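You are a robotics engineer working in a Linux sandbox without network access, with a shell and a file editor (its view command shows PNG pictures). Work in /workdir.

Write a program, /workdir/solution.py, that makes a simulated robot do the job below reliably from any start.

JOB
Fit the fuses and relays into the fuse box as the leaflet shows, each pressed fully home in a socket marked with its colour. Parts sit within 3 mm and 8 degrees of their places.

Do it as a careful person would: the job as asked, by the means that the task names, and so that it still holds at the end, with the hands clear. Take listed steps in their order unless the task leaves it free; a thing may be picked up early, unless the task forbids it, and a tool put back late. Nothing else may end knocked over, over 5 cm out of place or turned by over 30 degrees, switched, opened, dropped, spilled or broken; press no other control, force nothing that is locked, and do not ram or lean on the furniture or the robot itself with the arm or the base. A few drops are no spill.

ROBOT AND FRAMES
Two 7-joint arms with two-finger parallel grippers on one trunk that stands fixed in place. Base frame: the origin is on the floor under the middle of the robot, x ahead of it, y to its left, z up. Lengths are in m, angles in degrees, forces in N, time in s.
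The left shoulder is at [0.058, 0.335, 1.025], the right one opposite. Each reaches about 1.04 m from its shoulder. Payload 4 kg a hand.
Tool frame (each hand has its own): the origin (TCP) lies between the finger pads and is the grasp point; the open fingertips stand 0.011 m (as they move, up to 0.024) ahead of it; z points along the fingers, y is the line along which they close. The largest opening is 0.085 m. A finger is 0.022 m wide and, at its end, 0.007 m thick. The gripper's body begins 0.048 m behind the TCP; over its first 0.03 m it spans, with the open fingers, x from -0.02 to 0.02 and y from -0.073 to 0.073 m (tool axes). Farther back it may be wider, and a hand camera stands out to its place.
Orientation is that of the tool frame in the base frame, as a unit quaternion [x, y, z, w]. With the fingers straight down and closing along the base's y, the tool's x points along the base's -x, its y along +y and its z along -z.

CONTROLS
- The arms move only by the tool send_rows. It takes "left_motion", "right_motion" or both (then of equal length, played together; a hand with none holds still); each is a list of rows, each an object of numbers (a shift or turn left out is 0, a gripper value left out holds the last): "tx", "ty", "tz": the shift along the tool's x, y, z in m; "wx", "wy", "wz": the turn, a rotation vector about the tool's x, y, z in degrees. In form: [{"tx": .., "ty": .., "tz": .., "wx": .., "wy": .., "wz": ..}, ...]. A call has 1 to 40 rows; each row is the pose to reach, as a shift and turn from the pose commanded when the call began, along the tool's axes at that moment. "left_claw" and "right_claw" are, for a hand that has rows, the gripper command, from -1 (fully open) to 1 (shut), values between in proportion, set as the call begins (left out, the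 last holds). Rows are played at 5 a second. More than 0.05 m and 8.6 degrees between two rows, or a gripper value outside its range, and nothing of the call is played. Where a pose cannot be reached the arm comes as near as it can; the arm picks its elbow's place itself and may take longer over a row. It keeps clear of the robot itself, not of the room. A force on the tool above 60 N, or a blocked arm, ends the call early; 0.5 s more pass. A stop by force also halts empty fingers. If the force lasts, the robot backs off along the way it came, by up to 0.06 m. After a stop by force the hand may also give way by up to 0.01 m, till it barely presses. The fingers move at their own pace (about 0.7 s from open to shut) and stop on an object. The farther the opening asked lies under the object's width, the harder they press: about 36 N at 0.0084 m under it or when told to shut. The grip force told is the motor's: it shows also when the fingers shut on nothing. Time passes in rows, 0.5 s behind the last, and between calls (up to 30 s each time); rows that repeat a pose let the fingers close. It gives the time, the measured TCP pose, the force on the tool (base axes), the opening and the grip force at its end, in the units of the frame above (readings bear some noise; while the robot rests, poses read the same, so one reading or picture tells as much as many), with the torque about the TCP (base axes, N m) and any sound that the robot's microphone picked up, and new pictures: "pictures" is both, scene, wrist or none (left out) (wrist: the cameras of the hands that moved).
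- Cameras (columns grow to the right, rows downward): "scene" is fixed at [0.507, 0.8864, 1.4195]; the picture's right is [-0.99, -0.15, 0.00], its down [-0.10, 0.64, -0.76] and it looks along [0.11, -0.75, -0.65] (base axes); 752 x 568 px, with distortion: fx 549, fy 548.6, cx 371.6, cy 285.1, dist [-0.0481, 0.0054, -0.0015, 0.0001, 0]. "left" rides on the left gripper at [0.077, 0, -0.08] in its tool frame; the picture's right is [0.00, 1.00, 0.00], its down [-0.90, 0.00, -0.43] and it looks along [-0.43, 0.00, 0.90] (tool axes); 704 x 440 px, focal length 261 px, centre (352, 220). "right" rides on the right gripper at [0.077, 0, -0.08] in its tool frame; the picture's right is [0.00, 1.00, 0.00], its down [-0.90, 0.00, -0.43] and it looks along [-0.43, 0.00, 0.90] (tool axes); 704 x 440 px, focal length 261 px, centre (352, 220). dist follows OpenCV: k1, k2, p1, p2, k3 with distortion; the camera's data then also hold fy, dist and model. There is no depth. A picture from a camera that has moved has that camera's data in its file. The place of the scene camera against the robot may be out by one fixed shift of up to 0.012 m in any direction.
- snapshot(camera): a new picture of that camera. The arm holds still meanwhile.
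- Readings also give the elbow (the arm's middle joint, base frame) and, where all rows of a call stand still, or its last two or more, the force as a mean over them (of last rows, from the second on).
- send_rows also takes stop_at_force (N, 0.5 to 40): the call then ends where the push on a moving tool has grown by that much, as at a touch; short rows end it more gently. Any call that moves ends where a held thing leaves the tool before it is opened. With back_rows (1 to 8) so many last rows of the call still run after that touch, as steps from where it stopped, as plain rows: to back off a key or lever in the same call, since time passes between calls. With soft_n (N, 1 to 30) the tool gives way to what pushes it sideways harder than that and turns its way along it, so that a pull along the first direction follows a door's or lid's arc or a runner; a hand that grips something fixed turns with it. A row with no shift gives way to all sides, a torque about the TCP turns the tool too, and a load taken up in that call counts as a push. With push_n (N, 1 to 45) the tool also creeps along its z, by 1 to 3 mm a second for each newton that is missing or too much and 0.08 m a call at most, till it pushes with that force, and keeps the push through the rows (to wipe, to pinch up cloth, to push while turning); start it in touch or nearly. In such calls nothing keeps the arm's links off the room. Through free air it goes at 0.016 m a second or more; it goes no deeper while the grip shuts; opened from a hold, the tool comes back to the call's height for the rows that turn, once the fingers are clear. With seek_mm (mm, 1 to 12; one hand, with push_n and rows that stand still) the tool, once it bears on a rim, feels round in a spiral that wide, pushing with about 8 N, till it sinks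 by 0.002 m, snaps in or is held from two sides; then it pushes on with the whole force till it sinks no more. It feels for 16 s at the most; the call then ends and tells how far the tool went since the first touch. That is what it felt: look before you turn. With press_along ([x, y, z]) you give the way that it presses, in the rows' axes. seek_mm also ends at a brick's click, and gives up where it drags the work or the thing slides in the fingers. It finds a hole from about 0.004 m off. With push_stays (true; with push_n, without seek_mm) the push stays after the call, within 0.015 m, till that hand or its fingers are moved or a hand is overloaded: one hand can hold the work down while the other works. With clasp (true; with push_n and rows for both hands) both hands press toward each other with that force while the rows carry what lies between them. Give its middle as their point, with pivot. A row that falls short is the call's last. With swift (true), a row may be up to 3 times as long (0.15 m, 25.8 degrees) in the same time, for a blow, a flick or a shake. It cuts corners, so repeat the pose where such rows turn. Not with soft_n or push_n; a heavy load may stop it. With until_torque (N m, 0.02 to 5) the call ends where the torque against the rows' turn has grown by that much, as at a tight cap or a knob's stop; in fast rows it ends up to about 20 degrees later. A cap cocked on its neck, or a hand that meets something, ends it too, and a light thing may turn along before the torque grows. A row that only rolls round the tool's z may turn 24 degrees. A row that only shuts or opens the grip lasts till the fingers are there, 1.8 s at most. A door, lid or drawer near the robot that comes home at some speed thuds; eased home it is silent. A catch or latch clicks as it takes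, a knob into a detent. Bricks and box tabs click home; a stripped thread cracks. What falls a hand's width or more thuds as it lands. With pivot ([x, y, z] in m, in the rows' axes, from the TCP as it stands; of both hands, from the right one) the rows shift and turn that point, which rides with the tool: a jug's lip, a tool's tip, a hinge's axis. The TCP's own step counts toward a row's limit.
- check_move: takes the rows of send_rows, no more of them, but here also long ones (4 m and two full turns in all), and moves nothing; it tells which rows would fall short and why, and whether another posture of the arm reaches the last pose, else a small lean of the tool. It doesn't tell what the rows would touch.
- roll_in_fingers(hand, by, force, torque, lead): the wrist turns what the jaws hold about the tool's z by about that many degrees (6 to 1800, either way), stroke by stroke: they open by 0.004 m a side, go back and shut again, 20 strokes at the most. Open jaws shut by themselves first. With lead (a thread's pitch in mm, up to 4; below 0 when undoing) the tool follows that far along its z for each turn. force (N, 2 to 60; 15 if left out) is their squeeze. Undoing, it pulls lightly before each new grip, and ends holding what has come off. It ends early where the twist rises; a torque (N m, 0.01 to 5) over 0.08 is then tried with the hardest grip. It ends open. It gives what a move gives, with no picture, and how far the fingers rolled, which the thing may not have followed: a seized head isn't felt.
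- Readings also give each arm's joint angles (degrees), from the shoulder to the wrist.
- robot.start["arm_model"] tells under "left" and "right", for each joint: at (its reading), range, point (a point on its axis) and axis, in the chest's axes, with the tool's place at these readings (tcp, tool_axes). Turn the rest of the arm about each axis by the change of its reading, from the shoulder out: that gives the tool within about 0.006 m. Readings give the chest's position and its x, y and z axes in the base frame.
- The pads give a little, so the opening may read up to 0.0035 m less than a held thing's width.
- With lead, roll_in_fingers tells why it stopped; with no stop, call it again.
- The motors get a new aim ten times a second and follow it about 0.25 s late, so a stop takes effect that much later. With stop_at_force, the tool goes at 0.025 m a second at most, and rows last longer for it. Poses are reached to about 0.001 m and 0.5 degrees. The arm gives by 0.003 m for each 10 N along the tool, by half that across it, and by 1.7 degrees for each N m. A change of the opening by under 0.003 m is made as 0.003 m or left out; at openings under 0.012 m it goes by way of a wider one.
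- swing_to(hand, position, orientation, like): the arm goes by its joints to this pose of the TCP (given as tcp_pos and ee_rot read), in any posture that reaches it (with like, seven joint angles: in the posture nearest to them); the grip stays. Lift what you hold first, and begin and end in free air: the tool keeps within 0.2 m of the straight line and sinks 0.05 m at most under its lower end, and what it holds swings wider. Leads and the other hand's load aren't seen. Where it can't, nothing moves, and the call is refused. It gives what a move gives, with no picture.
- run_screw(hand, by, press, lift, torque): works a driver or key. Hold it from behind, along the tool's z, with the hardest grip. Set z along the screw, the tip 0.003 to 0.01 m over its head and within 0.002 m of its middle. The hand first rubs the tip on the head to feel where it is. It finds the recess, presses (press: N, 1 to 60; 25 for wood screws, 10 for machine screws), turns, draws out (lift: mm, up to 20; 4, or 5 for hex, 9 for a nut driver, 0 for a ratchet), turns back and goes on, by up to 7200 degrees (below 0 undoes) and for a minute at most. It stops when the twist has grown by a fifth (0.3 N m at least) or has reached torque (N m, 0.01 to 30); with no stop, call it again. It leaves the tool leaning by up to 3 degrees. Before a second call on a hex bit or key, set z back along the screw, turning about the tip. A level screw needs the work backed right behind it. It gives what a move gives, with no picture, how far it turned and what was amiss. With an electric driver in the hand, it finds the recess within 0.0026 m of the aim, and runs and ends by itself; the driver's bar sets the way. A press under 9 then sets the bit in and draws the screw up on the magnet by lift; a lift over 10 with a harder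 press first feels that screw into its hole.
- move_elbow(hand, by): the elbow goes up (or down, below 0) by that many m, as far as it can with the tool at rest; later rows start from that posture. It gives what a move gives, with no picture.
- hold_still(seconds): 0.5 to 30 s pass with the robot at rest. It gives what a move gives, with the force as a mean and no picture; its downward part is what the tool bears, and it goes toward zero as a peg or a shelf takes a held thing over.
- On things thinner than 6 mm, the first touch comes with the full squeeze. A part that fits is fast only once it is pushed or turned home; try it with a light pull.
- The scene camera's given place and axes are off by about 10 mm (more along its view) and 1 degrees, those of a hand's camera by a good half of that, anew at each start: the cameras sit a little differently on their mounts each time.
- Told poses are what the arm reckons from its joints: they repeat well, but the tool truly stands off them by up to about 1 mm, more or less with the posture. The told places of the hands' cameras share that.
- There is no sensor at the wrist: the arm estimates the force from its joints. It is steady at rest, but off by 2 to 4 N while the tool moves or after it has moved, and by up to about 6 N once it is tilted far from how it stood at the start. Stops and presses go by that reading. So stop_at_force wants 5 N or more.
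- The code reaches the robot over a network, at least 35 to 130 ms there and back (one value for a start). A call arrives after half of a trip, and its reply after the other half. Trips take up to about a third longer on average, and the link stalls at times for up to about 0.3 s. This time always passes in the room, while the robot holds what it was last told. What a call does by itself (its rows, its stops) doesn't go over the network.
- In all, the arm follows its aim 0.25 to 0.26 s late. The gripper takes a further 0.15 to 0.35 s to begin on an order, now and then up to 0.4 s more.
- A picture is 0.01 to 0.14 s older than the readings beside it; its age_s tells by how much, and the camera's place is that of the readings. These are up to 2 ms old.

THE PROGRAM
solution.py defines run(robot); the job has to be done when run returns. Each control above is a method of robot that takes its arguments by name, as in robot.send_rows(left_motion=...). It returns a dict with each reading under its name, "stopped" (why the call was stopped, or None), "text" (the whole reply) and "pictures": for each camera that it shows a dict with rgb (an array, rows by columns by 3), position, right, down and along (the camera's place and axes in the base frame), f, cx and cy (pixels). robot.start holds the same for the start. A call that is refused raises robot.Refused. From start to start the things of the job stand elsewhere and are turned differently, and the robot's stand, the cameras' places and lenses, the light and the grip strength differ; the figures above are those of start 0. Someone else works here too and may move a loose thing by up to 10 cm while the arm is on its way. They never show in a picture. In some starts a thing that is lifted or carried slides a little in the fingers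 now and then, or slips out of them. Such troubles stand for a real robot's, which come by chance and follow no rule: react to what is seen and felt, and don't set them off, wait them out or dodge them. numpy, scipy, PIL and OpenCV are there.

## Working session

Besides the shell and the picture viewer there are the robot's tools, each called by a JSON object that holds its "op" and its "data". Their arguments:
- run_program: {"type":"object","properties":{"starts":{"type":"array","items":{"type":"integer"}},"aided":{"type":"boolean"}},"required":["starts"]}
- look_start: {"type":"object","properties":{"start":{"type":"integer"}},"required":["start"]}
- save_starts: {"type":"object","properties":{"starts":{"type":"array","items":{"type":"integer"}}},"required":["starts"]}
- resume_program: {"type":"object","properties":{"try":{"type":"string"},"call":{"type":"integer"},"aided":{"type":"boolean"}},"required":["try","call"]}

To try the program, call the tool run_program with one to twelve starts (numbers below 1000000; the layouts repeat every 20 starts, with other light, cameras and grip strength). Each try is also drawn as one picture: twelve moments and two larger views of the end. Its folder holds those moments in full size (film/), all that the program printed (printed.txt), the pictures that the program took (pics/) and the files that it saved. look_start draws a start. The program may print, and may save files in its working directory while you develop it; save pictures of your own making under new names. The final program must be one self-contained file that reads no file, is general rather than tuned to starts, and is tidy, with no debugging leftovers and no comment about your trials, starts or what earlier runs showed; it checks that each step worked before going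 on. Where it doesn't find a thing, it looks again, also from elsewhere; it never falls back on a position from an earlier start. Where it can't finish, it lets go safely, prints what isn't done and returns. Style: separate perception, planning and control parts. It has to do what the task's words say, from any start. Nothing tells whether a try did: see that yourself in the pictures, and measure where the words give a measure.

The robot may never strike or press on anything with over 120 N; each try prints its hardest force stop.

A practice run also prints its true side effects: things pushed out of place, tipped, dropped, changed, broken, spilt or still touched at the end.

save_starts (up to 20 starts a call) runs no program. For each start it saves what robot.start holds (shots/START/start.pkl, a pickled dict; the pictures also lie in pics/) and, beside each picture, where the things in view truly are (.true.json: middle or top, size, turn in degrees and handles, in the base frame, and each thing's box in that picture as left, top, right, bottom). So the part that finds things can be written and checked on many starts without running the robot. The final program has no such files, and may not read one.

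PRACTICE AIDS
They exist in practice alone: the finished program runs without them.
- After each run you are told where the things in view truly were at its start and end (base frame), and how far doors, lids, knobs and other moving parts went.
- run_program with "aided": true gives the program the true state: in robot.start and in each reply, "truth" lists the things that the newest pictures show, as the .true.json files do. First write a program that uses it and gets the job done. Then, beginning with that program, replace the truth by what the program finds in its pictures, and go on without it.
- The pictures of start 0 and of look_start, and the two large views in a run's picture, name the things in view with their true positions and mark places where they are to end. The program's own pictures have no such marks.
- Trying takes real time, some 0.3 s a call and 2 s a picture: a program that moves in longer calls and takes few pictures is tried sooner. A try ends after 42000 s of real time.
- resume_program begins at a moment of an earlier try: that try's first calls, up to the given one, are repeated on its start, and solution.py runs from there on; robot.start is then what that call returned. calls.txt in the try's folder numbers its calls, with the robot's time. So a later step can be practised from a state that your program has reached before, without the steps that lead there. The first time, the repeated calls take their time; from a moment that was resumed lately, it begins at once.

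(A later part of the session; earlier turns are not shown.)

```bash
cd /workdir && cat dev/src/d_kin.py dev/src/f_arm.py
```

```text
# ======================================================================================
# Planning: reach, clearance, grasps
# ======================================================================================

class Chain:
    """Kinematics of one arm, from the robot's own arm model. base is the robot's pose in the box frame."""

    SEEDS = np.radians([[0, 40, swivel, 75, 0, 55, roll] for swivel in (-25, 20) for roll in (-110, 0, 120)])

    def __init__(self, start, hand, base):
        self.base = base
        model = start["arm_model"][hand]
        chest = pose(np.array(start["chest axes"]).T, start["chest position"])
        self.zero = np.radians(model["at"])
        self.low, self.high = np.radians(model["range"]).T + np.radians([[7], [-7]])
        self.low[3] += np.radians(8)
        self.points = apply(chest, np.array(model["point"]))
        self.axes = unit(np.array(model["axis"]) @ chest[:3, :3].T)
        self.tool = chest @ pose(turn(turn_of(np.array(model["tool_axes"]).T)), model["tcp"])
        self.cross = np.cross(np.eye(3), self.axes[:, None])

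    def forward(self, joints):
        """Tool poses, joint places and joint axes for rows of joint angles."""
        count = len(joints)
        angles = (joints - self.zero)[..., None, None]
        steps = np.eye(3) + np.sin(angles) * self.cross + (1 - np.cos(angles)) * (self.cross @ self.cross)
        rot, shift = np.tile(self.base[:3, :3], (count, 1, 1)), self.base[:3, 3]
        points, axes = np.empty((count, 7, 3)), np.empty((count, 7, 3))
        for i in range(7):
            points[:, i], axes[:, i] = rot @ self.points[i] + shift, rot @ self.axes[i]
            rot = rot @ steps[:, i]
            shift = points[:, i] - rot @ self.points[i]
        return pose(rot, shift) @ self.tool, points, axes

    def jacobian(self, joints):
        tools, points, axes = self.forward(joints)
        return tools, np.concatenate([np.cross(axes, tools[:, None, :3, 3] - points), axes], 2).transpose(0, 2, 1)

    def strain(self, joints):
        """Each joint's angle as a share of its range, from -1 to 1."""
        return (2 * joints - self.low - self.high) / (self.high - self.low)

    def solve(self, goals, joints, rounds=30, easing=0.15):
        """Damped least squares from the given joints; returns the joints and what is left of the error."""
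        scale = np.array([1, 1, 1, 0.3, 0.3, 0.3])
        for left in range(rounds, -1, -1):
            tools, jac = self.jacobian(joints)
            miss = scale * np.concatenate([goals[:, :3, 3] - tools[:, :3, 3],
                                           turn_of(goals[:, :3, :3] @ tools[:, :3, :3].transpose(0, 2, 1))], 1)
            size = np.linalg.norm(miss, axis=1)
            if not left:
                return joints, size
            jac, strain = jac * scale[:, None], self.strain(joints)
            free = (jac * np.clip(1 - strain ** 6, 0.02, 1)[:, None]).transpose(0, 2, 1)
            ease = -easing * (left > 4) * (strain ** 3 + 0.3 * strain * [0, 0, 1, 0, 1, 0, 0])
            miss = miss * np.minimum(1, 0.12 / (size + 1e-9))[:, None] - (jac @ ease[..., None])[..., 0]
            step = (free @ np.linalg.solve(jac @ free + 1e-4 * np.eye(6), miss[..., None]))[..., 0] + ease
            step *= np.minimum(1, 0.5 / (np.abs(step).max(1, keepdims=True) + 1e-9))
            joints = np.clip(joints + step, self.low, self.high)

    def postures(self, goals):
        """The easiest posture for each goal and its cost, which is infinite out of reach."""
        goals, seeds = goals.reshape(-1, 4, 4), len(self.SEEDS)
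        joints, miss = self.solve(np.repeat(goals, seeds, 0), np.tile(self.SEEDS, (len(goals), 1)))
        cost = np.where(miss < MM, (self.strain(joints) ** 4).sum(1), np.inf).reshape(-1, seeds)
        best = cost.argmin(1)
        return joints.reshape(-1, seeds, 7)[np.arange(len(goals)), best], cost.min(1)

    def follow(self, path, joints):
        """The postures along a path from the given one, and the largest miss on the way."""
        trail, worst = [], 0.0
        for goal in path:
            joints, miss = self.solve(goal[None], np.atleast_2d(joints), rounds=6, easing=0.1)
            trail.append(joints[0])
            worst = max(worst, miss[0])
        return np.array(trail), worst

    def spheres(self, joints):
        """Middles and radii of spheres that enclose the arm and its hand, for rows of joint angles."""
        tools, points, _ = self.forward(joints)
        share = np.linspace(0, 1, 6)[:, None]
        limbs = [points[:, None, a] * (1 - share) + points[:, None, b] * share for a, b in ((1, 3), (3, 5))]
        hand = MM * np.array([[0, 0, 5, 30], [0, 38, -15, 28], [0, -38, -15, 28], [0, 40, -60, 36], [0, -40, -60, 36],
                              [72, 0, -98, 30], [-30, 0, -100, 36], [0, 0, -110, 42], [50, 22, -150, 38],
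                              [50, -22, -150, 38], [0, 0, -160, 45], [0, 0, -210, 50], [0, 0, -260, 55]])
        return np.concatenate(limbs + [apply(tools, hand[:, :3])], 1), np.r_[np.full(12, 0.06), hand[:, 3]]


def arms_apart(chain, joints, other_chain, other_joints):
    """The gap between one arm in each of several postures and the other arm."""
    (mine, my_radii), (theirs, their_radii) = chain.spheres(joints), other_chain.spheres(other_joints[None])
    apart = np.linalg.norm(mine[:, :, None] - theirs[:, None], axis=-1) - my_radii[:, None] - their_radii
    return apart.min((1, 2))


def eased(count):
    """Shares of a way for count rows, with a slow end."""
    steps = np.r_[np.ones(max(count - 2, 0)), [0.7, 0.3][-min(count, 2):]]
    return np.cumsum(steps) / steps.sum()


def straight_path(start, goal, step=0.045, extra_roll=0.0, pivot=(0, 0, 0)):
    """Poses from start to goal. The pivot (tool frame) goes straight; the tool tips over and rolls on the way."""
    z0, z1 = start[:3, 2], goal[:3, 2]
    tip = unit(np.cross(z0, z1)) * np.arctan2(np.linalg.norm(np.cross(z0, z1)), z0 @ z1)
    roll = turn_of((turn(tip) @ start[:3, :3]).T @ goal[:3, :3])[2] + extra_roll
    begin, end = apply(np.array([start, goal]), np.array([pivot], float))[:, 0]
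    angle = np.hypot(np.linalg.norm(tip), roll)
    rows = max((np.linalg.norm(end - begin) + angle * np.linalg.norm(pivot)) / step, np.degrees(angle) / 8.2)
    share = eased(int(np.ceil(rows)) + 1)[:, None]
    rot = turn(share * tip) @ start[:3, :3] @ turn(share * roll * UP)
    return pose(rot, begin + share * (end - begin) - rot @ pivot)


def looking_at(target, axes, distance):
    """The tool pose with the given axes whose camera looks at target from that distance."""
    camera = axes @ CAMERA_IN_TOOL[:3, :3]
    return pose(axes, target - camera[..., 2] * distance - axes @ CAMERA_IN_TOOL[:3, 3])


@lru_cache(maxsize=64)
def hand_cloud(opening_mm, fine):
    """Points on the hand's surface (tool frame); the fine cloud is dense on the pads."""
    pads, links = finger_blocks(opening_mm * MM)
    steps = (2.5 * MM, 7 * MM, 8 * MM) if fine else (12 * MM, 25 * MM, 25 * MM)
    return np.vstack([block.skin(step) for blocks, step in zip((pads, links, HAND_BODY), steps) for block in blocks])


class Terrain:
    """A height map of the table, the tray, the box and the parts, in the box frame."""

    ORIGIN, SIZE = np.array([-0.35, -0.85]), (750, 1700)

    def __init__(self, heights=None):
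        if heights is None:
            xs = self.ORIGIN[0] + MM * np.arange(self.SIZE[0], dtype=np.float32)
            leaflet = np.clip((xs - TRAY.high[0]) * 1.7, 0, 0.27)
            self.heights = np.repeat((TABLE_Z + leaflet)[:, None], self.SIZE[1], 1).astype(np.float32)
            self.add([TRAY_FLOOR, PLATE, HOUSING, *RIMS, *RAILS, *FITTINGS, *box_blocks(leaflet_sockets())])
        else:
            self.heights = heights

    def cells(self, points):
        index = np.int32((points[..., :2] - self.ORIGIN) / MM + 0.5)
        return np.clip(index[..., 0], 0, self.SIZE[0] - 1), np.clip(index[..., 1], 0, self.SIZE[1] - 1)

    def add(self, blocks, frame=np.eye(4)):
        for block in blocks:
            corners = apply(frame, block.corners)
            outline = cv2.convexHull(np.stack(self.cells(corners)[::-1], 1))
            left, top, width, height = cv2.boundingRect(outline)
            mask = cv2.fillConvexPoly(np.zeros((height, width), np.uint8), outline - [left, top], 1) > 0
            patch = self.heights[top:top + height, left:left + width]
            patch[mask] = np.maximum(patch[mask], corners[:, 2].max())

    def with_parts(self, parts):
        terrain = Terrain(self.heights.copy())
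        for part in parts:
            terrain.add([part.kind.body, part.kind.plug], part.frame)
        return terrain

    def widened(self, by):
        return Terrain(cv2.dilate(self.heights, np.ones((2 * round(by / MM) + 1,) * 2, np.uint8)))

    def under(self, points):
        return self.heights[self.cells(points)]

    def clearance(self, frames, cloud):
        """How far the cloud, carried by each frame, could sink before it touches."""
        gaps = []
        for some in np.array_split(frames, len(frames) * len(cloud) // 500000 + 1):
            points = apply(some, cloud)
            gaps.append((points[..., 2] - self.under(points)).min(-1))
        return np.concatenate(gaps)


def arched(path, terrain, cloud, margin=0.025):
    """The path raised clear of the terrain, leaving its first pose and reaching its last one vertically."""
    need = np.maximum(margin - terrain.clearance(path, cloud), 0)
    order = np.arange(len(path))
    lift = np.maximum(need[None] - 0.012 * np.maximum(np.abs(order - order[:, None]) - 1, 0), 0).max(1)
    poses = [path[0]]
    for target in [*shifted(path, lift[:, None] * UP), path[-1]]:
        distance, angle = gap_between(poses[-1], target)
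        if distance > 0.048:
            pieces = int(distance / 0.04) + 1
            way = (target - poses[-1])[:3, 3]
            poses += [shifted(poses[-1], way * k / pieces) for k in range(1, pieces)]
        if distance > 0.1 * MM or angle > 0.02:
            poses.append(target)
    return np.array(poses[1:] + [path[-1]])


def routes(chain, joints, start, goal, terrain, cloud):
    """Ways from start to goal that the arm should be able to follow, the plainest first, with its postures."""
    middle = (start[:3, 3] + goal[:3, 3]) / 2
    detour = np.array([min(middle[0], -0.08), middle[1], max(middle[2], 0.14)])
    rolls = (0, 2 * np.pi, -2 * np.pi)
    ways = [straight_path(start, goal, extra_roll=roll) for roll in rolls]
    stops = [pose(tool_axes(heading, 20), detour) for heading in (0, 70, -70)]
    detours = [np.concatenate([straight_path(start, stop, extra_roll=a), straight_path(stop, goal, extra_roll=b)])
               for stop in stops for a in rolls for b in rolls]
    for way in sorted(ways, key=len)[:2] + sorted(detours, key=len)[:8]:
        path = arched(np.concatenate([start[None], way]), terrain, cloud)
        trail, miss = chain.follow(path, joints)
        if miss < 0.012:
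            yield path, trail


# ======================================================================================
# Control: one arm
# ======================================================================================

class Hitch(Exception):
    """A step did not go as planned; the job recovers and tries again."""


class Arm:
    """One arm with its hand and camera. Poses and forces are in the box frame."""

    def __init__(self, robot, hand, base):
        self.robot, self.hand, self.side = robot, hand, HANDS[hand]
        self.chain = Chain(robot.start, hand, base)
        self.mount, self.mask_margin = CAMERA_IN_TOOL, 20
        self.other = None
        self.reading = robot.start

    def read(self, name):
        return np.array(self.reading[f"{self.hand}_{name}"])

    @property
    def told(self):
        """The tool's pose in the robot's base frame."""
        return pose(Rotation.from_quat(self.read("ee_rot")).as_matrix(), self.read("tcp_pos"))

    @property
    def pose(self):
        return self.chain.base @ self.told

    @property
    def joints(self):
        return np.radians(self.read("joint angles"))

    @property
    def opening(self):
        return float(self.read("opening"))

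    @property
    def force(self):
        return self.chain.base[:3, :3] @ self.read("wrist_force")

    @property
    def rest(self):
        return self.chain.base @ pose(tool_axes(-25 * self.side, 20), [0.42, 0.5 * self.side, 0.98])

    def rows(self, path):
        steps = inverse(self.pose) @ path
        values = np.hstack([steps[:, :3, 3], np.degrees(turn_of(steps[:, :3, :3]))])
        return {f"{self.hand}_motion": [dict(zip(("tx", "ty", "tz", "wx", "wy", "wz"), row)) for row in values.tolist()]}

    def send(self, path, opening=None, **options):
        """One call along the path. An opening of 0 grips."""
        if opening is not None:
            options[f"{self.hand}_claw"] = float(np.clip(1 - 2 * opening / FULL_OPENING, -1, 1))
        self.reading = self.robot.send_rows(**self.rows(np.array(path)), **options)
        return self.reading

    def play(self, path, opening=None):
        """Follows a path through free air, in as many calls as it takes."""
        while len(path):
            turned = np.array([gap_between(self.pose, p)[1] for p in path[:40]])
            count = int(np.argmax(np.r_[turned, 180] > 165))
            if self.send(path[:count], opening)["stopped"] or gap_between(self.pose, path[count - 1])[0] > 0.012:
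                raise Hitch(f"the {self.hand} arm did not get where it was sent ({self.reading['stopped']})")
            path = path[count:]

    def reaches(self, path):
        """Asks the robot whether the arm can follow the path."""
        some = np.array(path)[::-1][::len(path) // 40 + 1][::-1]
        return "fall short" not in self.robot.check_move(**self.rows(some))["text"]

    def travel(self, goal, terrain, load=NO_POINTS, opening=None, then=()):
        """Goes to the goal over everything in the way, in a posture that also reaches the poses in then."""
        wide = terrain.widened(0.028)
        widths = {round(width / MM) for width in (self.opening, opening) if width is not None}
        cloud = np.vstack([load] + [hand_cloud(width, False) for width in widths])
        if not self.try_routes(goal, wide, cloud, opening, then):
            self.change_posture(goal, wide, cloud)
            if not self.try_routes(goal, wide, cloud, opening, then):
                raise Hitch(f"there is no way for the {self.hand} arm")

    def try_routes(self, goal, wide, cloud, opening=None, then=(), make_room=True):
        for path, trail in routes(self.chain, self.joints, self.pose, goal, wide, cloud):
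            if arms_apart(self.chain, trail, self.other.chain, self.other.joints).min() < 0.015:
                if not (make_room and self.other.retire(wide)):
                    continue
            if self.reaches([*path, *then]):
                self.play(path, opening)
                return True
        return False

    def retire(self, wide):
        """Makes room for the other arm. Tells whether it moved."""
        if gap_between(self.pose, self.rest)[0] < 0.02:
            return False
        return self.try_routes(self.rest, wide, hand_cloud(round(self.opening / MM), False), make_room=False)

    def change_posture(self, goal, wide, cloud):
        """Swings, high over the table's front edge, into the posture that suits the goal."""
        joints, cost = self.chain.postures(goal)
        if not np.isfinite(cost[0]):
            raise Hitch(f"the {self.hand} arm does not reach there")
        self.other.retire(wide)
        high = pose(goal[:3, :3], [min(goal[0, 3], -0.08), goal[1, 3], 0.2])
        near = pose(self.pose[:3, :3], [min(self.pose[0, 3], -0.08), self.pose[1, 3], 0.2])
        self.try_routes(near, wide, cloud)
        like, _ = self.chain.follow(straight_path(goal, high), joints)
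        told = inverse(self.chain.base) @ self.chain.forward(like[-1:])[0][0]
        try:
            self.reading = self.robot.swing_to(hand=self.hand, position=told[:3, 3].tolist(),
                                               orientation=Rotation.from_matrix(told[:3, :3]).as_quat().tolist(),
                                               like=np.degrees(like[-1]).tolist())
        except self.robot.Refused as refusal:
            raise Hitch(f"the {self.hand} arm cannot change its posture") from refusal

    def can_reach(self, goal):
        return bool(np.isfinite(self.chain.postures(goal)[1]).all())

    def look(self):
        picture = self.robot.snapshot(camera=self.hand)["pictures"][self.hand]
        view = View(picture, self.pose @ self.mount)
        pads, links = finger_blocks(self.opening)
        view.hide(pads, self.pose, self.mask_margin)
        view.hide(links + HAND_BODY[:1], self.pose, self.mask_margin + 4)
        middles, radii = self.other.chain.spheres(self.other.joints[None])
        view.hide_spheres(middles[0], radii)
        return view
```

```bash
cd /workdir && cat dev/src/g_job.py dev/debug.py dev/build.py dev/load.py dev/ev.py dev/show.py
```

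```text
# ======================================================================================
# Control: the job
# ======================================================================================

class Job:
    def __init__(self, robot):
        first_guess = pose(place=[-0.68, 0.0, -0.78])
        self.arms = [Arm(robot, hand, first_guess) for hand in HANDS]
        self.arms[0].other, self.arms[1].other = self.arms[::-1]
        self.sockets = leaflet_sockets()
        self.bare = Terrain()
        self.parts = []

    @property
    def terrain(self):
        return self.bare.with_parts(self.parts)

    @property
    def standing(self):
        """What stands on the box and may hide its labels."""
        return box_blocks(self.sockets)

    def find_box(self, arm):
        """Looks along the table until the box is found, and takes its frame for both arms."""
        for y in (0.0, 0.25, -0.25, 0.1, -0.1):
            arm.travel(looking_at(np.array([-0.04, y, 0]), tool_axes(0, 25), 0.3), self.terrain, opening=FULL_OPENING)
            view = arm.look()
            box, score = search_box(view, np.arange(-0.05, 0.051, 0.0125), np.arange(-30, 31, 3))
            view.camera = inverse(box) @ view.camera
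            found = fit_to_labels(view, self.standing, trust=0.01)
            dbg("find_box", box=box, score=score, found=found is not None)
            if found:
                for each in self.arms:
                    each.chain.base = inverse(box) @ each.chain.base
                return
        raise Hitch("the fuse box was not found")

    def calibrate(self, arm):
        """Views the labels from several sides to learn where the arm's camera really sits."""
        sights = []
        for heading, tilt, distance in ((0, 25, 0.19), (20, 25, 0.17), (0, 42, 0.19), (-40, 8, 0.17), (-70, 25, 0.19),
                                        (-70, 52, 0.19)):
            goal = looking_at(np.array([-0.02, 0.0, 0]), tool_axes(heading * arm.side, tilt), distance)
            if not arm.can_reach(goal):
                continue
            arm.travel(goal, self.terrain, opening=FULL_OPENING)
            view = arm.look()
            box, score = search_box(view, np.arange(-0.03, 0.031, 0.0075), (-2, 0, 2))
            view.camera = inverse(box) @ view.camera
            edges = fit_to_labels(view, self.standing, trust=0.01)
            dbg("calib", box=box, score=score, n_edges=edges and len(edges.points), hand=arm.hand)
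            if edges:
                sights.append((arm.told, edges))
        if len(sights) < 4:
            raise Hitch("the labels were not seen well enough")
        arm.mount, arm.chain.base, miss = calibrate(sights, arm.opening)
        arm.mask_margin = 3
        dbg("calibrated", hand=arm.hand, mount=arm.mount, base=arm.chain.base, miss=miss)
        print(arm.hand, len(sights), round(miss, 2), (arm.mount[:3, 3] / MM).round(1))

    def survey(self, arm):
        views = []
        for x, y in ((0.09, 0.08), (-0.1, 0.13), (0.05, 0.24), (-0.1, 0.34), (0.05, 0.44), (-0.1, 0.52)):
            goal = looking_at(np.array([x, y * arm.side, FLOOR_Z]), tool_axes(0, 25), 0.235)
            if not arm.can_reach(goal):
                continue
            arm.travel(goal, self.terrain, opening=FULL_OPENING)
            views.append(arm.look())
            dbg("survey", hand=arm.hand, camera=views[-1].camera)
        return views

    def do(self):
        self.find_box(self.arms[0])
        for arm in self.arms:
            self.calibrate(arm)
            self.survey(arm)


def run(robot):
    Job(robot).do()


# ---- development wrapper
import pickle as _pk, time as _tm, traceback as _tb
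_LOG = []
_N = [0]
def dbg(tag, **kw): _LOG.append(dict(tag=tag, n=_N[0], **kw))
class _Spy:
    def __init__(s, robot):
        s._r = robot; s.start = robot.start; s.Refused = robot.Refused; s._keep('start', {}, robot.start)
    def _keep(s, name, kw, r):
        c = {k: v for k, v in r.items() if k != 'pictures'}
        c['pictures'] = {k: {a: (b if a != 'rgb' else None) for a, b in p.items()} for k, p in r.get('pictures', {}).items()}
        _LOG.append(dict(call=name, n=_N[0], args=kw, reply=c, cpu=_tm.process_time(), wall=_tm.time()))
    def __getattr__(s, name):
        def f(**kw):
            _N[0] += 1
            r = getattr(s._r, name)(**kw); s._keep(name, kw, r); return r
        return f
_run = run
def run(robot):
    try: _run(_Spy(robot))
    except Exception: print(_tb.format_exc())
    finally:
        _pk.dump(_LOG, open('log.pkl', 'wb'))
        print('calls', _N[0], 'cpu %.0f' % _tm.process_time(), 'wall %.0f' % (_tm.time() - _LOG[0]['wall']), 'began', _tm.ctime(_LOG[0]['wall']))
import sys,glob
files=sorted(glob.glob('/workdir/dev/src/*.py'))
src=''.join(open(f).read() for f in files)
open('/workdir/dev/sol.py','w').write(src)
for extra in sys.argv[1:]: src+=open('/workdir/dev/%s.py'%extra).read()
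open('/workdir/solution.py','w').write(src)
print(len(src.splitlines()),'lines')
import sys,pickle,glob,json,time; sys.path.insert(0,'/workdir/dev')
from sol import *
import sol
sol.dbg=lambda *a,**k:None
np.set_printoptions(suppress=True,linewidth=180,precision=1)
def getlog(name):
    d=glob.glob('/workdir/runs/'+name)[0]; L=pickle.load(open(d+'/log.pkl','rb'))
    files=[f for f in sorted(glob.glob(d+'/pics/*.png'),key=lambda f:int(f.split('/')[-1].split('_')[0])) if not f.split('/')[-1].startswith('000')]
    for l,f in zip([l for l in L if l.get('call')=='snapshot'],files): l['file']=f
    return d,L
class Fake:
    def __init__(s,start): s.start=start
    def snapshot(s,camera):
        p=dict(s.l['reply']['pictures'][camera]); p['rgb']=cv2.imread(s.l['file'])[...,::-1].copy(); return {'pictures':{camera:p}}
def load(name,want=None):
    d,L=getlog(name); fake=Fake(L[0]['reply']); job=Job(fake); arms={a.hand:a for a in job.arms}
    for l in L:
        if l.get('tag')=='calibrated': a=arms[l['hand']]; a.mount=l['mount']; a.chain.base=l['base']; a.mask_margin=3
    V=[]
    for i,l in enumerate(L):
        if l.get('tag')=='base':
            for h,b in l['bases'].items(): arms[h].chain.base=b
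        if l.get('call') in('send_rows','swing_to','hold_still'):
            for a in arms.values():
                if a.hand+'_motion' in l['args'] or l['args'].get('hand')==a.hand: a.reading=l['reply']
        if l.get('call')=='snapshot' and 'file' in l and (want is None or l['n'] in want):
            fake.l=l; a=arms[l['args']['camera']]; v=a.look(); v.tag=L[i+1].get('tag') if i+1<len(L) else None; v.hand=a.hand; v.n=l['n']; v.tool=a.pose; v.opening=a.opening; V.append(v)
    return job,V
NAMES={'ten amp fuse':(SMALL,'red'),'fifteen amp fuse':(SMALL,'blue'),'five amp fuse':(SMALL,'tan'),'twenty amp fuse':(SMALL,'yellow'),'thirty amp fuse':(SMALL,'green'),'large forty amp fuse':(LARGE,'orange'),'large sixty amp fuse':(LARGE,'blue'),'large fifty amp fuse':(LARGE,'red'),'horn relay':(RELAY,'grey'),'fan relay':(RELAY,'green'),'fog relay':(RELAY,'yellow'),'pump relay':(RELAY,'purple')}
def truth(start,base):
    T={}
    for cam in('scene','left','right'):
        for t in json.load(open(f'/workdir/shots/{start%20}/pics/000_{cam}.true.json'))['things']:
            if t['name'] in NAMES: T[(t['name'],tuple(np.round(t['centre'],2)))]=t
    return [dict(kind=NAMES[t['name']][0],colour=NAMES[t['name']][1],c=apply(base,np.array([t['centre']]))[0],yaw=t['yaw'],tilt=t.get('tilt',0)) for t in T.values()]
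def crop(v,p,r=0.03,size=200):
    u=v.project(p); d=(p-v.camera[:3,3])@v.camera[:3,2]; k=size/(2*r/d*v.focal)
    M=np.array([[k,0,size/2-k*u[0]],[0,k,size/2-k*u[1]]])
    return cv2.warpAffine(v.rgb,M,(size,size),flags=cv2.INTER_CUBIC),M
def draw(im,M,v,kind,frame,col=(255,0,255)):
    for b in (kind.body,)+kind.blades:
        u=v.project(apply(frame,b.corners))@M[:,:2].T+M[:,2]
        if b is kind.body:
            for i in range(8):
                for k in(1,2,4):
                    if i&k==0: cv2.line(im,tuple(np.int32(u[i]*16)),tuple(np.int32(u[i|k]*16)),col,1,cv2.LINE_AA,4)
        else: cv2.polylines(im,[cv2.convexHull(np.int32(u*16))],True,(0,255,255),1,cv2.LINE_AA,4)
def sheet(ims,cols,out='/tmp/m.png'):
    ims=list(ims)
    while len(ims)%cols: ims.append(np.zeros_like(ims[0]))
    cv2.imwrite(out,np.vstack([np.hstack(ims[i:i+cols]) for i in range(0,len(ims),cols)])[...,::-1])
def label(im,t): cv2.putText(im,t,(2,12),0,0.42,(0,0,0),3); cv2.putText(im,t,(2,12),0,0.42,(255,255,0),1); return im
import sys; sys.path.insert(0,'/workdir/dev')
from load import *
def centre(p): return apply(p.frame,np.array([[(p.kind.tip-p.kind.half[0])/2,0,0]]))[0]
ims=[];stats=[]
run=sys.argv[1]
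for s in map(int,sys.argv[2:]):
    job,V=load(f'{run}_start{s}'); V=[v for v in V if v.tag=='survey'][:16]
    seeds=[]; sol.dbg=lambda tag,**k: seeds.append(k)
    t=time.time(); F=find_parts(V,job.sockets,WORK_AREA,45); P=name_parts(F,job.sockets); T=truth(s,job.arms[0].chain.base)
    print('start',s,'parts',len(P),'seeds',len(seeds),'time %.1f'%(time.time()-t),'minq %.2f'%min(p.quality for p in P),'extras',[(p.kind.name,(p.place*1e3).round().tolist(),round(float(p.quality),2)) for p in F if p not in P])
    for p in P: stats.append((s,p.kind.name,p.colour,p.quality,np.degrees(np.angle(p.paint)),abs(p.paint)))
    for t in T:
        p=min(P,key=lambda p:np.linalg.norm(centre(p)-t['c'])); e=(centre(p)-t['c'])*1e3
        dy=(np.degrees(np.arctan2(p.frame[1,0],p.frame[0,0]))-t['yaw']+180)%360-180; tilt=np.degrees(np.arccos(-p.frame[2,0]))
        if t['tilt']<20 or t['kind'] is RELAY: dy=0
        if np.linalg.norm(e)>3.5 or p.kind is not t['kind'] or abs(dy)>6 or abs(tilt-t['tilt'])>7 or p.colour!=t['colour']:
            print('  BAD',t['colour'],t['kind'].name,t['c']*1e3,'got',p,e,round(dy),round(tilt),t['tilt'],round(p.quality,2))
            k=min(seeds,key=lambda k:np.linalg.norm(k['spot'][:2]-t['c'][:2])); print('     seed',k['spot']*1e3,round(k['strength'],2),np.array(k['fits']).ravel()*([1,100]*3),k['views'])
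            for v in (nearest_views(t['c'],V,[HOUSING])*2)[:2]:
                im,M=crop(v,t['c'],0.035,220); draw(im,M,v,p.kind,p.frame); ims.append(label(im,f'{s} {t["colour"]} {t["kind"].name}'))
sheet(ims[:36] or [np.zeros((9,9,3),np.uint8)],6,'/tmp/m%s.png'%sys.argv[2])
pickle.dump(stats,open('/tmp/stats%s.pkl'%sys.argv[2],'wb'))
import sys,pickle,numpy as np,glob
np.set_printoptions(suppress=True,linewidth=200,precision=1)
d=glob.glob('/workdir/runs/'+sys.argv[1])[0]
a=int(sys.argv[2]) if len(sys.argv)>2 else 0; b=int(sys.argv[3]) if len(sys.argv)>3 else 1e9
def short(v):
    if isinstance(v,np.ndarray) and v.shape==(4,4): return 'T'+str(v[:3,3]*1e3)
    if isinstance(v,float): return round(v,4)
    return str(v)[:160]
for l in pickle.load(open(d+'/log.pkl','rb')):
    if not a<=l['n']<=b: continue
    if 'call' not in l: print('   #',l['tag'],{k:short(v) for k,v in l.items() if k not in('tag','n')}); continue
    r=l['reply']; A=l['args']; h='left' if 'left_motion' in A or A.get('hand')=='left' else 'right'
    if l['call']=='check_move': print(l['n'],'check',h,len(A[h+'_motion']),r['text'][:200])
    elif l['call']=='snapshot': print(l['n'],'snap',A['camera'])
    else: print(l['n'],l['call'][:5],h[0],len(A.get(h+'_motion',[])),'t',r['clock'],np.array(r[h+'_tcp_pos'])*1e3,'F',np.array(r[h+'_wrist_force']),'w %.1f'%(r[h+'_opening']*1e3),'q',np.round(r[h+'_joint angles']).astype(int),{k:(round(v,2) if isinstance(v,float) else v) for k,v in A.items() if 'motion' not in k},r['stopped'] or '',r.get('heard',''))
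```

View /workdir/start0/pics/000_scene.png

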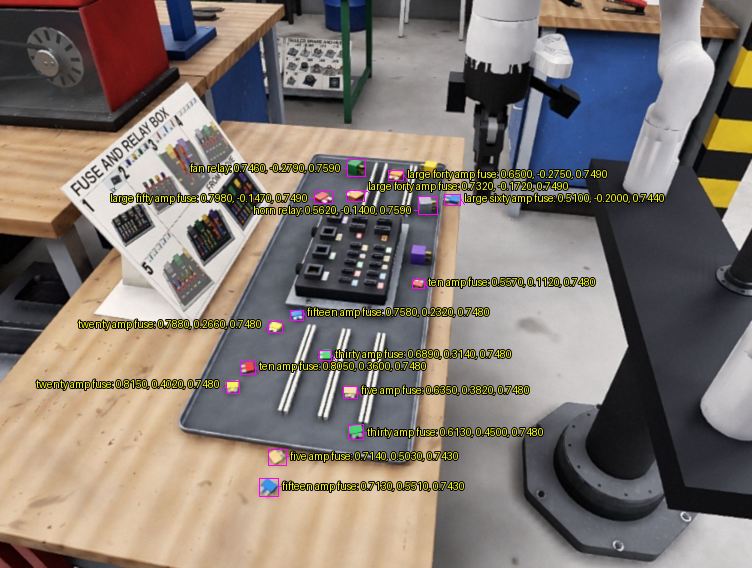

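```bash
cd /workdir && ls runs && ls runs/005* && ls runs/008_start1 runs/008_start1/pics && cat runs/008_start1/printed.txt && python3 dev/show.py 008_start1 | head -60
```

```text
002_start0
003_start0
004_start0
005_start0
007_start1
007_start3
008_start1
008_start10
008_start12
008_start16
008_start18
008_start19
008_start3
008_start5
008_start6
008_start7
calls.txt
film
film.png
log.pkl
pics
printed.txt
solution.py
runs/008_start1:
calls.txt
film
film.png
log.pkl
pics
printed.txt
solution.py

runs/008_start1/pics:
000_left.json
000_left.png
000_right.json
000_right.png
000_scene.json
000_scene.png
005_left.json
005_left.png
008_left.json
008_left.png
011_left.json
011_left.png
015_left.json
015_left.png
018_left.json
018_left.png
021_left.json
021_left.png
025_left.json
025_left.png
029_left.json
029_left.png
032_left.json
032_left.png
035_left.json
035_left.png
039_left.json
039_left.png
042_left.json
042_left.png
045_left.json
045_left.png
050_right.json
050_right.png
053_right.json
053_right.png
057_right.json
057_right.png
060_right.json
060_right.png
064_right.json
064_right.png
067_right.json
067_right.png
071_right.json
071_right.png
074_right.json
074_right.png
077_right.json
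077_right.png
081_right.json
081_right.png
084_right.json
084_right.png
087_right.json
087_right.png
left 6 0.22 [ 79.3   2.4 -85.2]
right 6 0.21 [ 73.9   2.1 -76.4]
calls 77 cpu 5 wall 72 began Fri Jan  1 10:11:27 2027
0 start r 0 t 0.0 [ 484.7 -245.9 1062.3] F [0. 0. 0.] w 85.1 q [-29  30 -66  82  27  86 144] {}  
1 check left 25 every row is in reach
2 send_ l 21 t 4.9 [597.6  18.1 980.5] F [ 0.7 -1.4 -0.4] w 85.1 q [ 41  33   7  78  12  51 -26] {'left_claw': -1.0}  
3 send_ l 4 t 6.3 [606.4  -0.4 975.5] F [ 0.7 -2.5 -0.7] w 85.1 q [ 45  34  12  78  10  48 -42] {'left_claw': -1.0}  
4 snap left
   # find_box {'box': 'T[ 11.3 -28.9  -0. ]', 'score': 0.6028, 'found': 'True'}
5 check left 5 every row is in reach
6 send_ l 5 t 9.0 [636.4 -27.9 864.2] F [ 0.5 -1.7 -0.2] w 85.1 q [ 46  47  13  76  10  38 -45] {'left_claw': -1.0}  
7 snap left
   # calib {'box': 'T[-1.3  0.6  0. ]', 'score': 0.4867, 'n_edges': '223', 'hand': 'left'}
8 check left 5 every row is in reach
9 send_ l 5 t 10.9 [638.7 -40.8 845.1] F [ 0.5 -2.1  0.2] w 85.1 q [ 52  54  21  65   6  50 -64] {'left_claw': -1.0}  
10 snap left
   # calib {'box': 'T[-3.1  0.7  0. ]', 'score': 0.5216, 'n_edges': '218', 'hand': 'left'}
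11 check left 6 every row is in reach
12 send_ l 6 t 13.0 [613.3 -28.6 851. ] F [ 1.7 -1.3 -0.4] w 85.1 q [ 68  49  36  96  20  13 -68] {'left_claw': -1.0}  
13 snap left
   # calib {'box': 'T[-1.4  0.2  0. ]', 'score': 0.4774, 'n_edges': '221', 'hand': 'left'}
14 check left 9 every row is in reach
15 send_ l 9 t 15.7 [660.8 -20.4 852. ] F [ 0.3 -1.  -1.2] w 85.1 q [ 24  58 -16  51  13  65   4] {'left_claw': -1.0}  
16 snap left
   # calib {'box': 'T[-0.3  0.1  0. ]', 'score': 0.5251, 'n_edges': '223', 'hand': 'left'}
17 check left 7 every row is in reach
18 send_ l 7 t 18.0 [659.2   3.4 865.6] F [ 0.5 -0.4 -0.4] w 85.1 q [  4  54 -34  70  12  44  41] {'left_claw': -1.0}  
19 snap left
   # calib {'box': 'T[ 0.9 -0.7  0. ]', 'score': 0.4844, 'n_edges': '242', 'hand': 'left'}
20 check left 6 every row is in reach
21 send_ l 6 t 20.1 [648.3  36.1 839.9] F [ 0.   0.2 -0.4] w 85.1 q [-23  68 -58  92  10  15  64] {'left_claw': -1.0}  
22 snap left
   # calib {'box': 'T[ 1.  -3.2  0. ]', 'score': 0.5223, 'n_edges': '211', 'hand': 'left'}
   # calibrated {'hand': 'left', 'mount': 'T[ 79.3   2.4 -85.2]', 'base': 'T[-694.7   30.6 -779. ]', 'miss': 0.2152}
23 check left 12 every row is in reach
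24 send_ l 12 t 23.5 [744.3  49.7 874.9] F [ 0.  -0.6 -0.4] w 85.1 q [ 35  52  17  63  -4  43 -24] {'left_claw': -1.0}  
25 snap left
   # survey {'hand': 'left', 'camera': 'T[ 90.9  77.6 201.8]'}
26 check left 7 every row is in reach
27 send_ l 7 t 25.6 [554.2  99.8 873.2] F [ 0.9 -2.2 -0.2] w 85.1 q [ 48  32  23 108   0  20 -31] {'left_claw': -1.0}  
28 snap left
   # survey {'hand': 'left', 'camera': 'T[-98.9 128.1 201.3]'}
29 check left 7 every row is in reach
30 send_ l 7 t 27.8 [705.7 210.1 874.4] F [ 0.4 -1.8  0.3] w 85.1 q [ 19  41  10  86  -3  28 -11] {'left_claw': -1.0}  
31 snap left
   # survey {'hand': 'left', 'camera': 'T[ 52.4 238.9 201.7]'}
32 check left 7 every row is in reach
33 send_ l 7 t 30.0 [554.9 309.4 873.6] F [ 1.8 -1.2  0.7] w 85.1 q [  6  25   4 119  -2  10  -2] {'left_claw': -1.0}  
34 snap left
   # survey {'hand': 'left', 'camera': 'T[-99.4 336.9 202.3]'}
35 check left 7 every row is in reach
36 send_ l 7 t 32.2 [706.5 409.5 873. ] F [-0.2 -1.9  0.4] w 85.1 q [-12  40  -5  88  -2  27  11] {'left_claw': -1.0}  
37 snap left
   # survey {'hand': 'left', 'camera': 'T[ 52.5 436.9 200.8]'}
38 check left 6 every row is in reach
39 send_ l 6 t 34.2 [556.5 490.2 873.2] F [ 1.2 -1.1  0.3] w 85.1 q [-37  30 -18 112  -4  16  27] {'left_claw': -1.0}  
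40 snap left
   # survey {'hand': 'left', 'camera': 'T[-97.5 518.3 202.1]'}
41 check right 25 every row is in reach
42 send_ r 21 t 39.2 [623.8 -47.5 881.4] F [-0.6  1.1 -0.4] w 85.1 q [ 28  40  -7  85  27  38 -36] {'right_claw': -1.0}  
43 send_ r 4 t 40.6 [636.5 -29.6 865.2] F [-0.4  0.   0.1] w 85.1 q [ 34  43   0  84  25  34 -52] {'right_claw': -1.0}  
44 snap right
   # calib {'box': 'T[-3.2 -1.4  7.5]', 'score': 0.4207, 'n_edges': '222', 'hand': 'right'}
```

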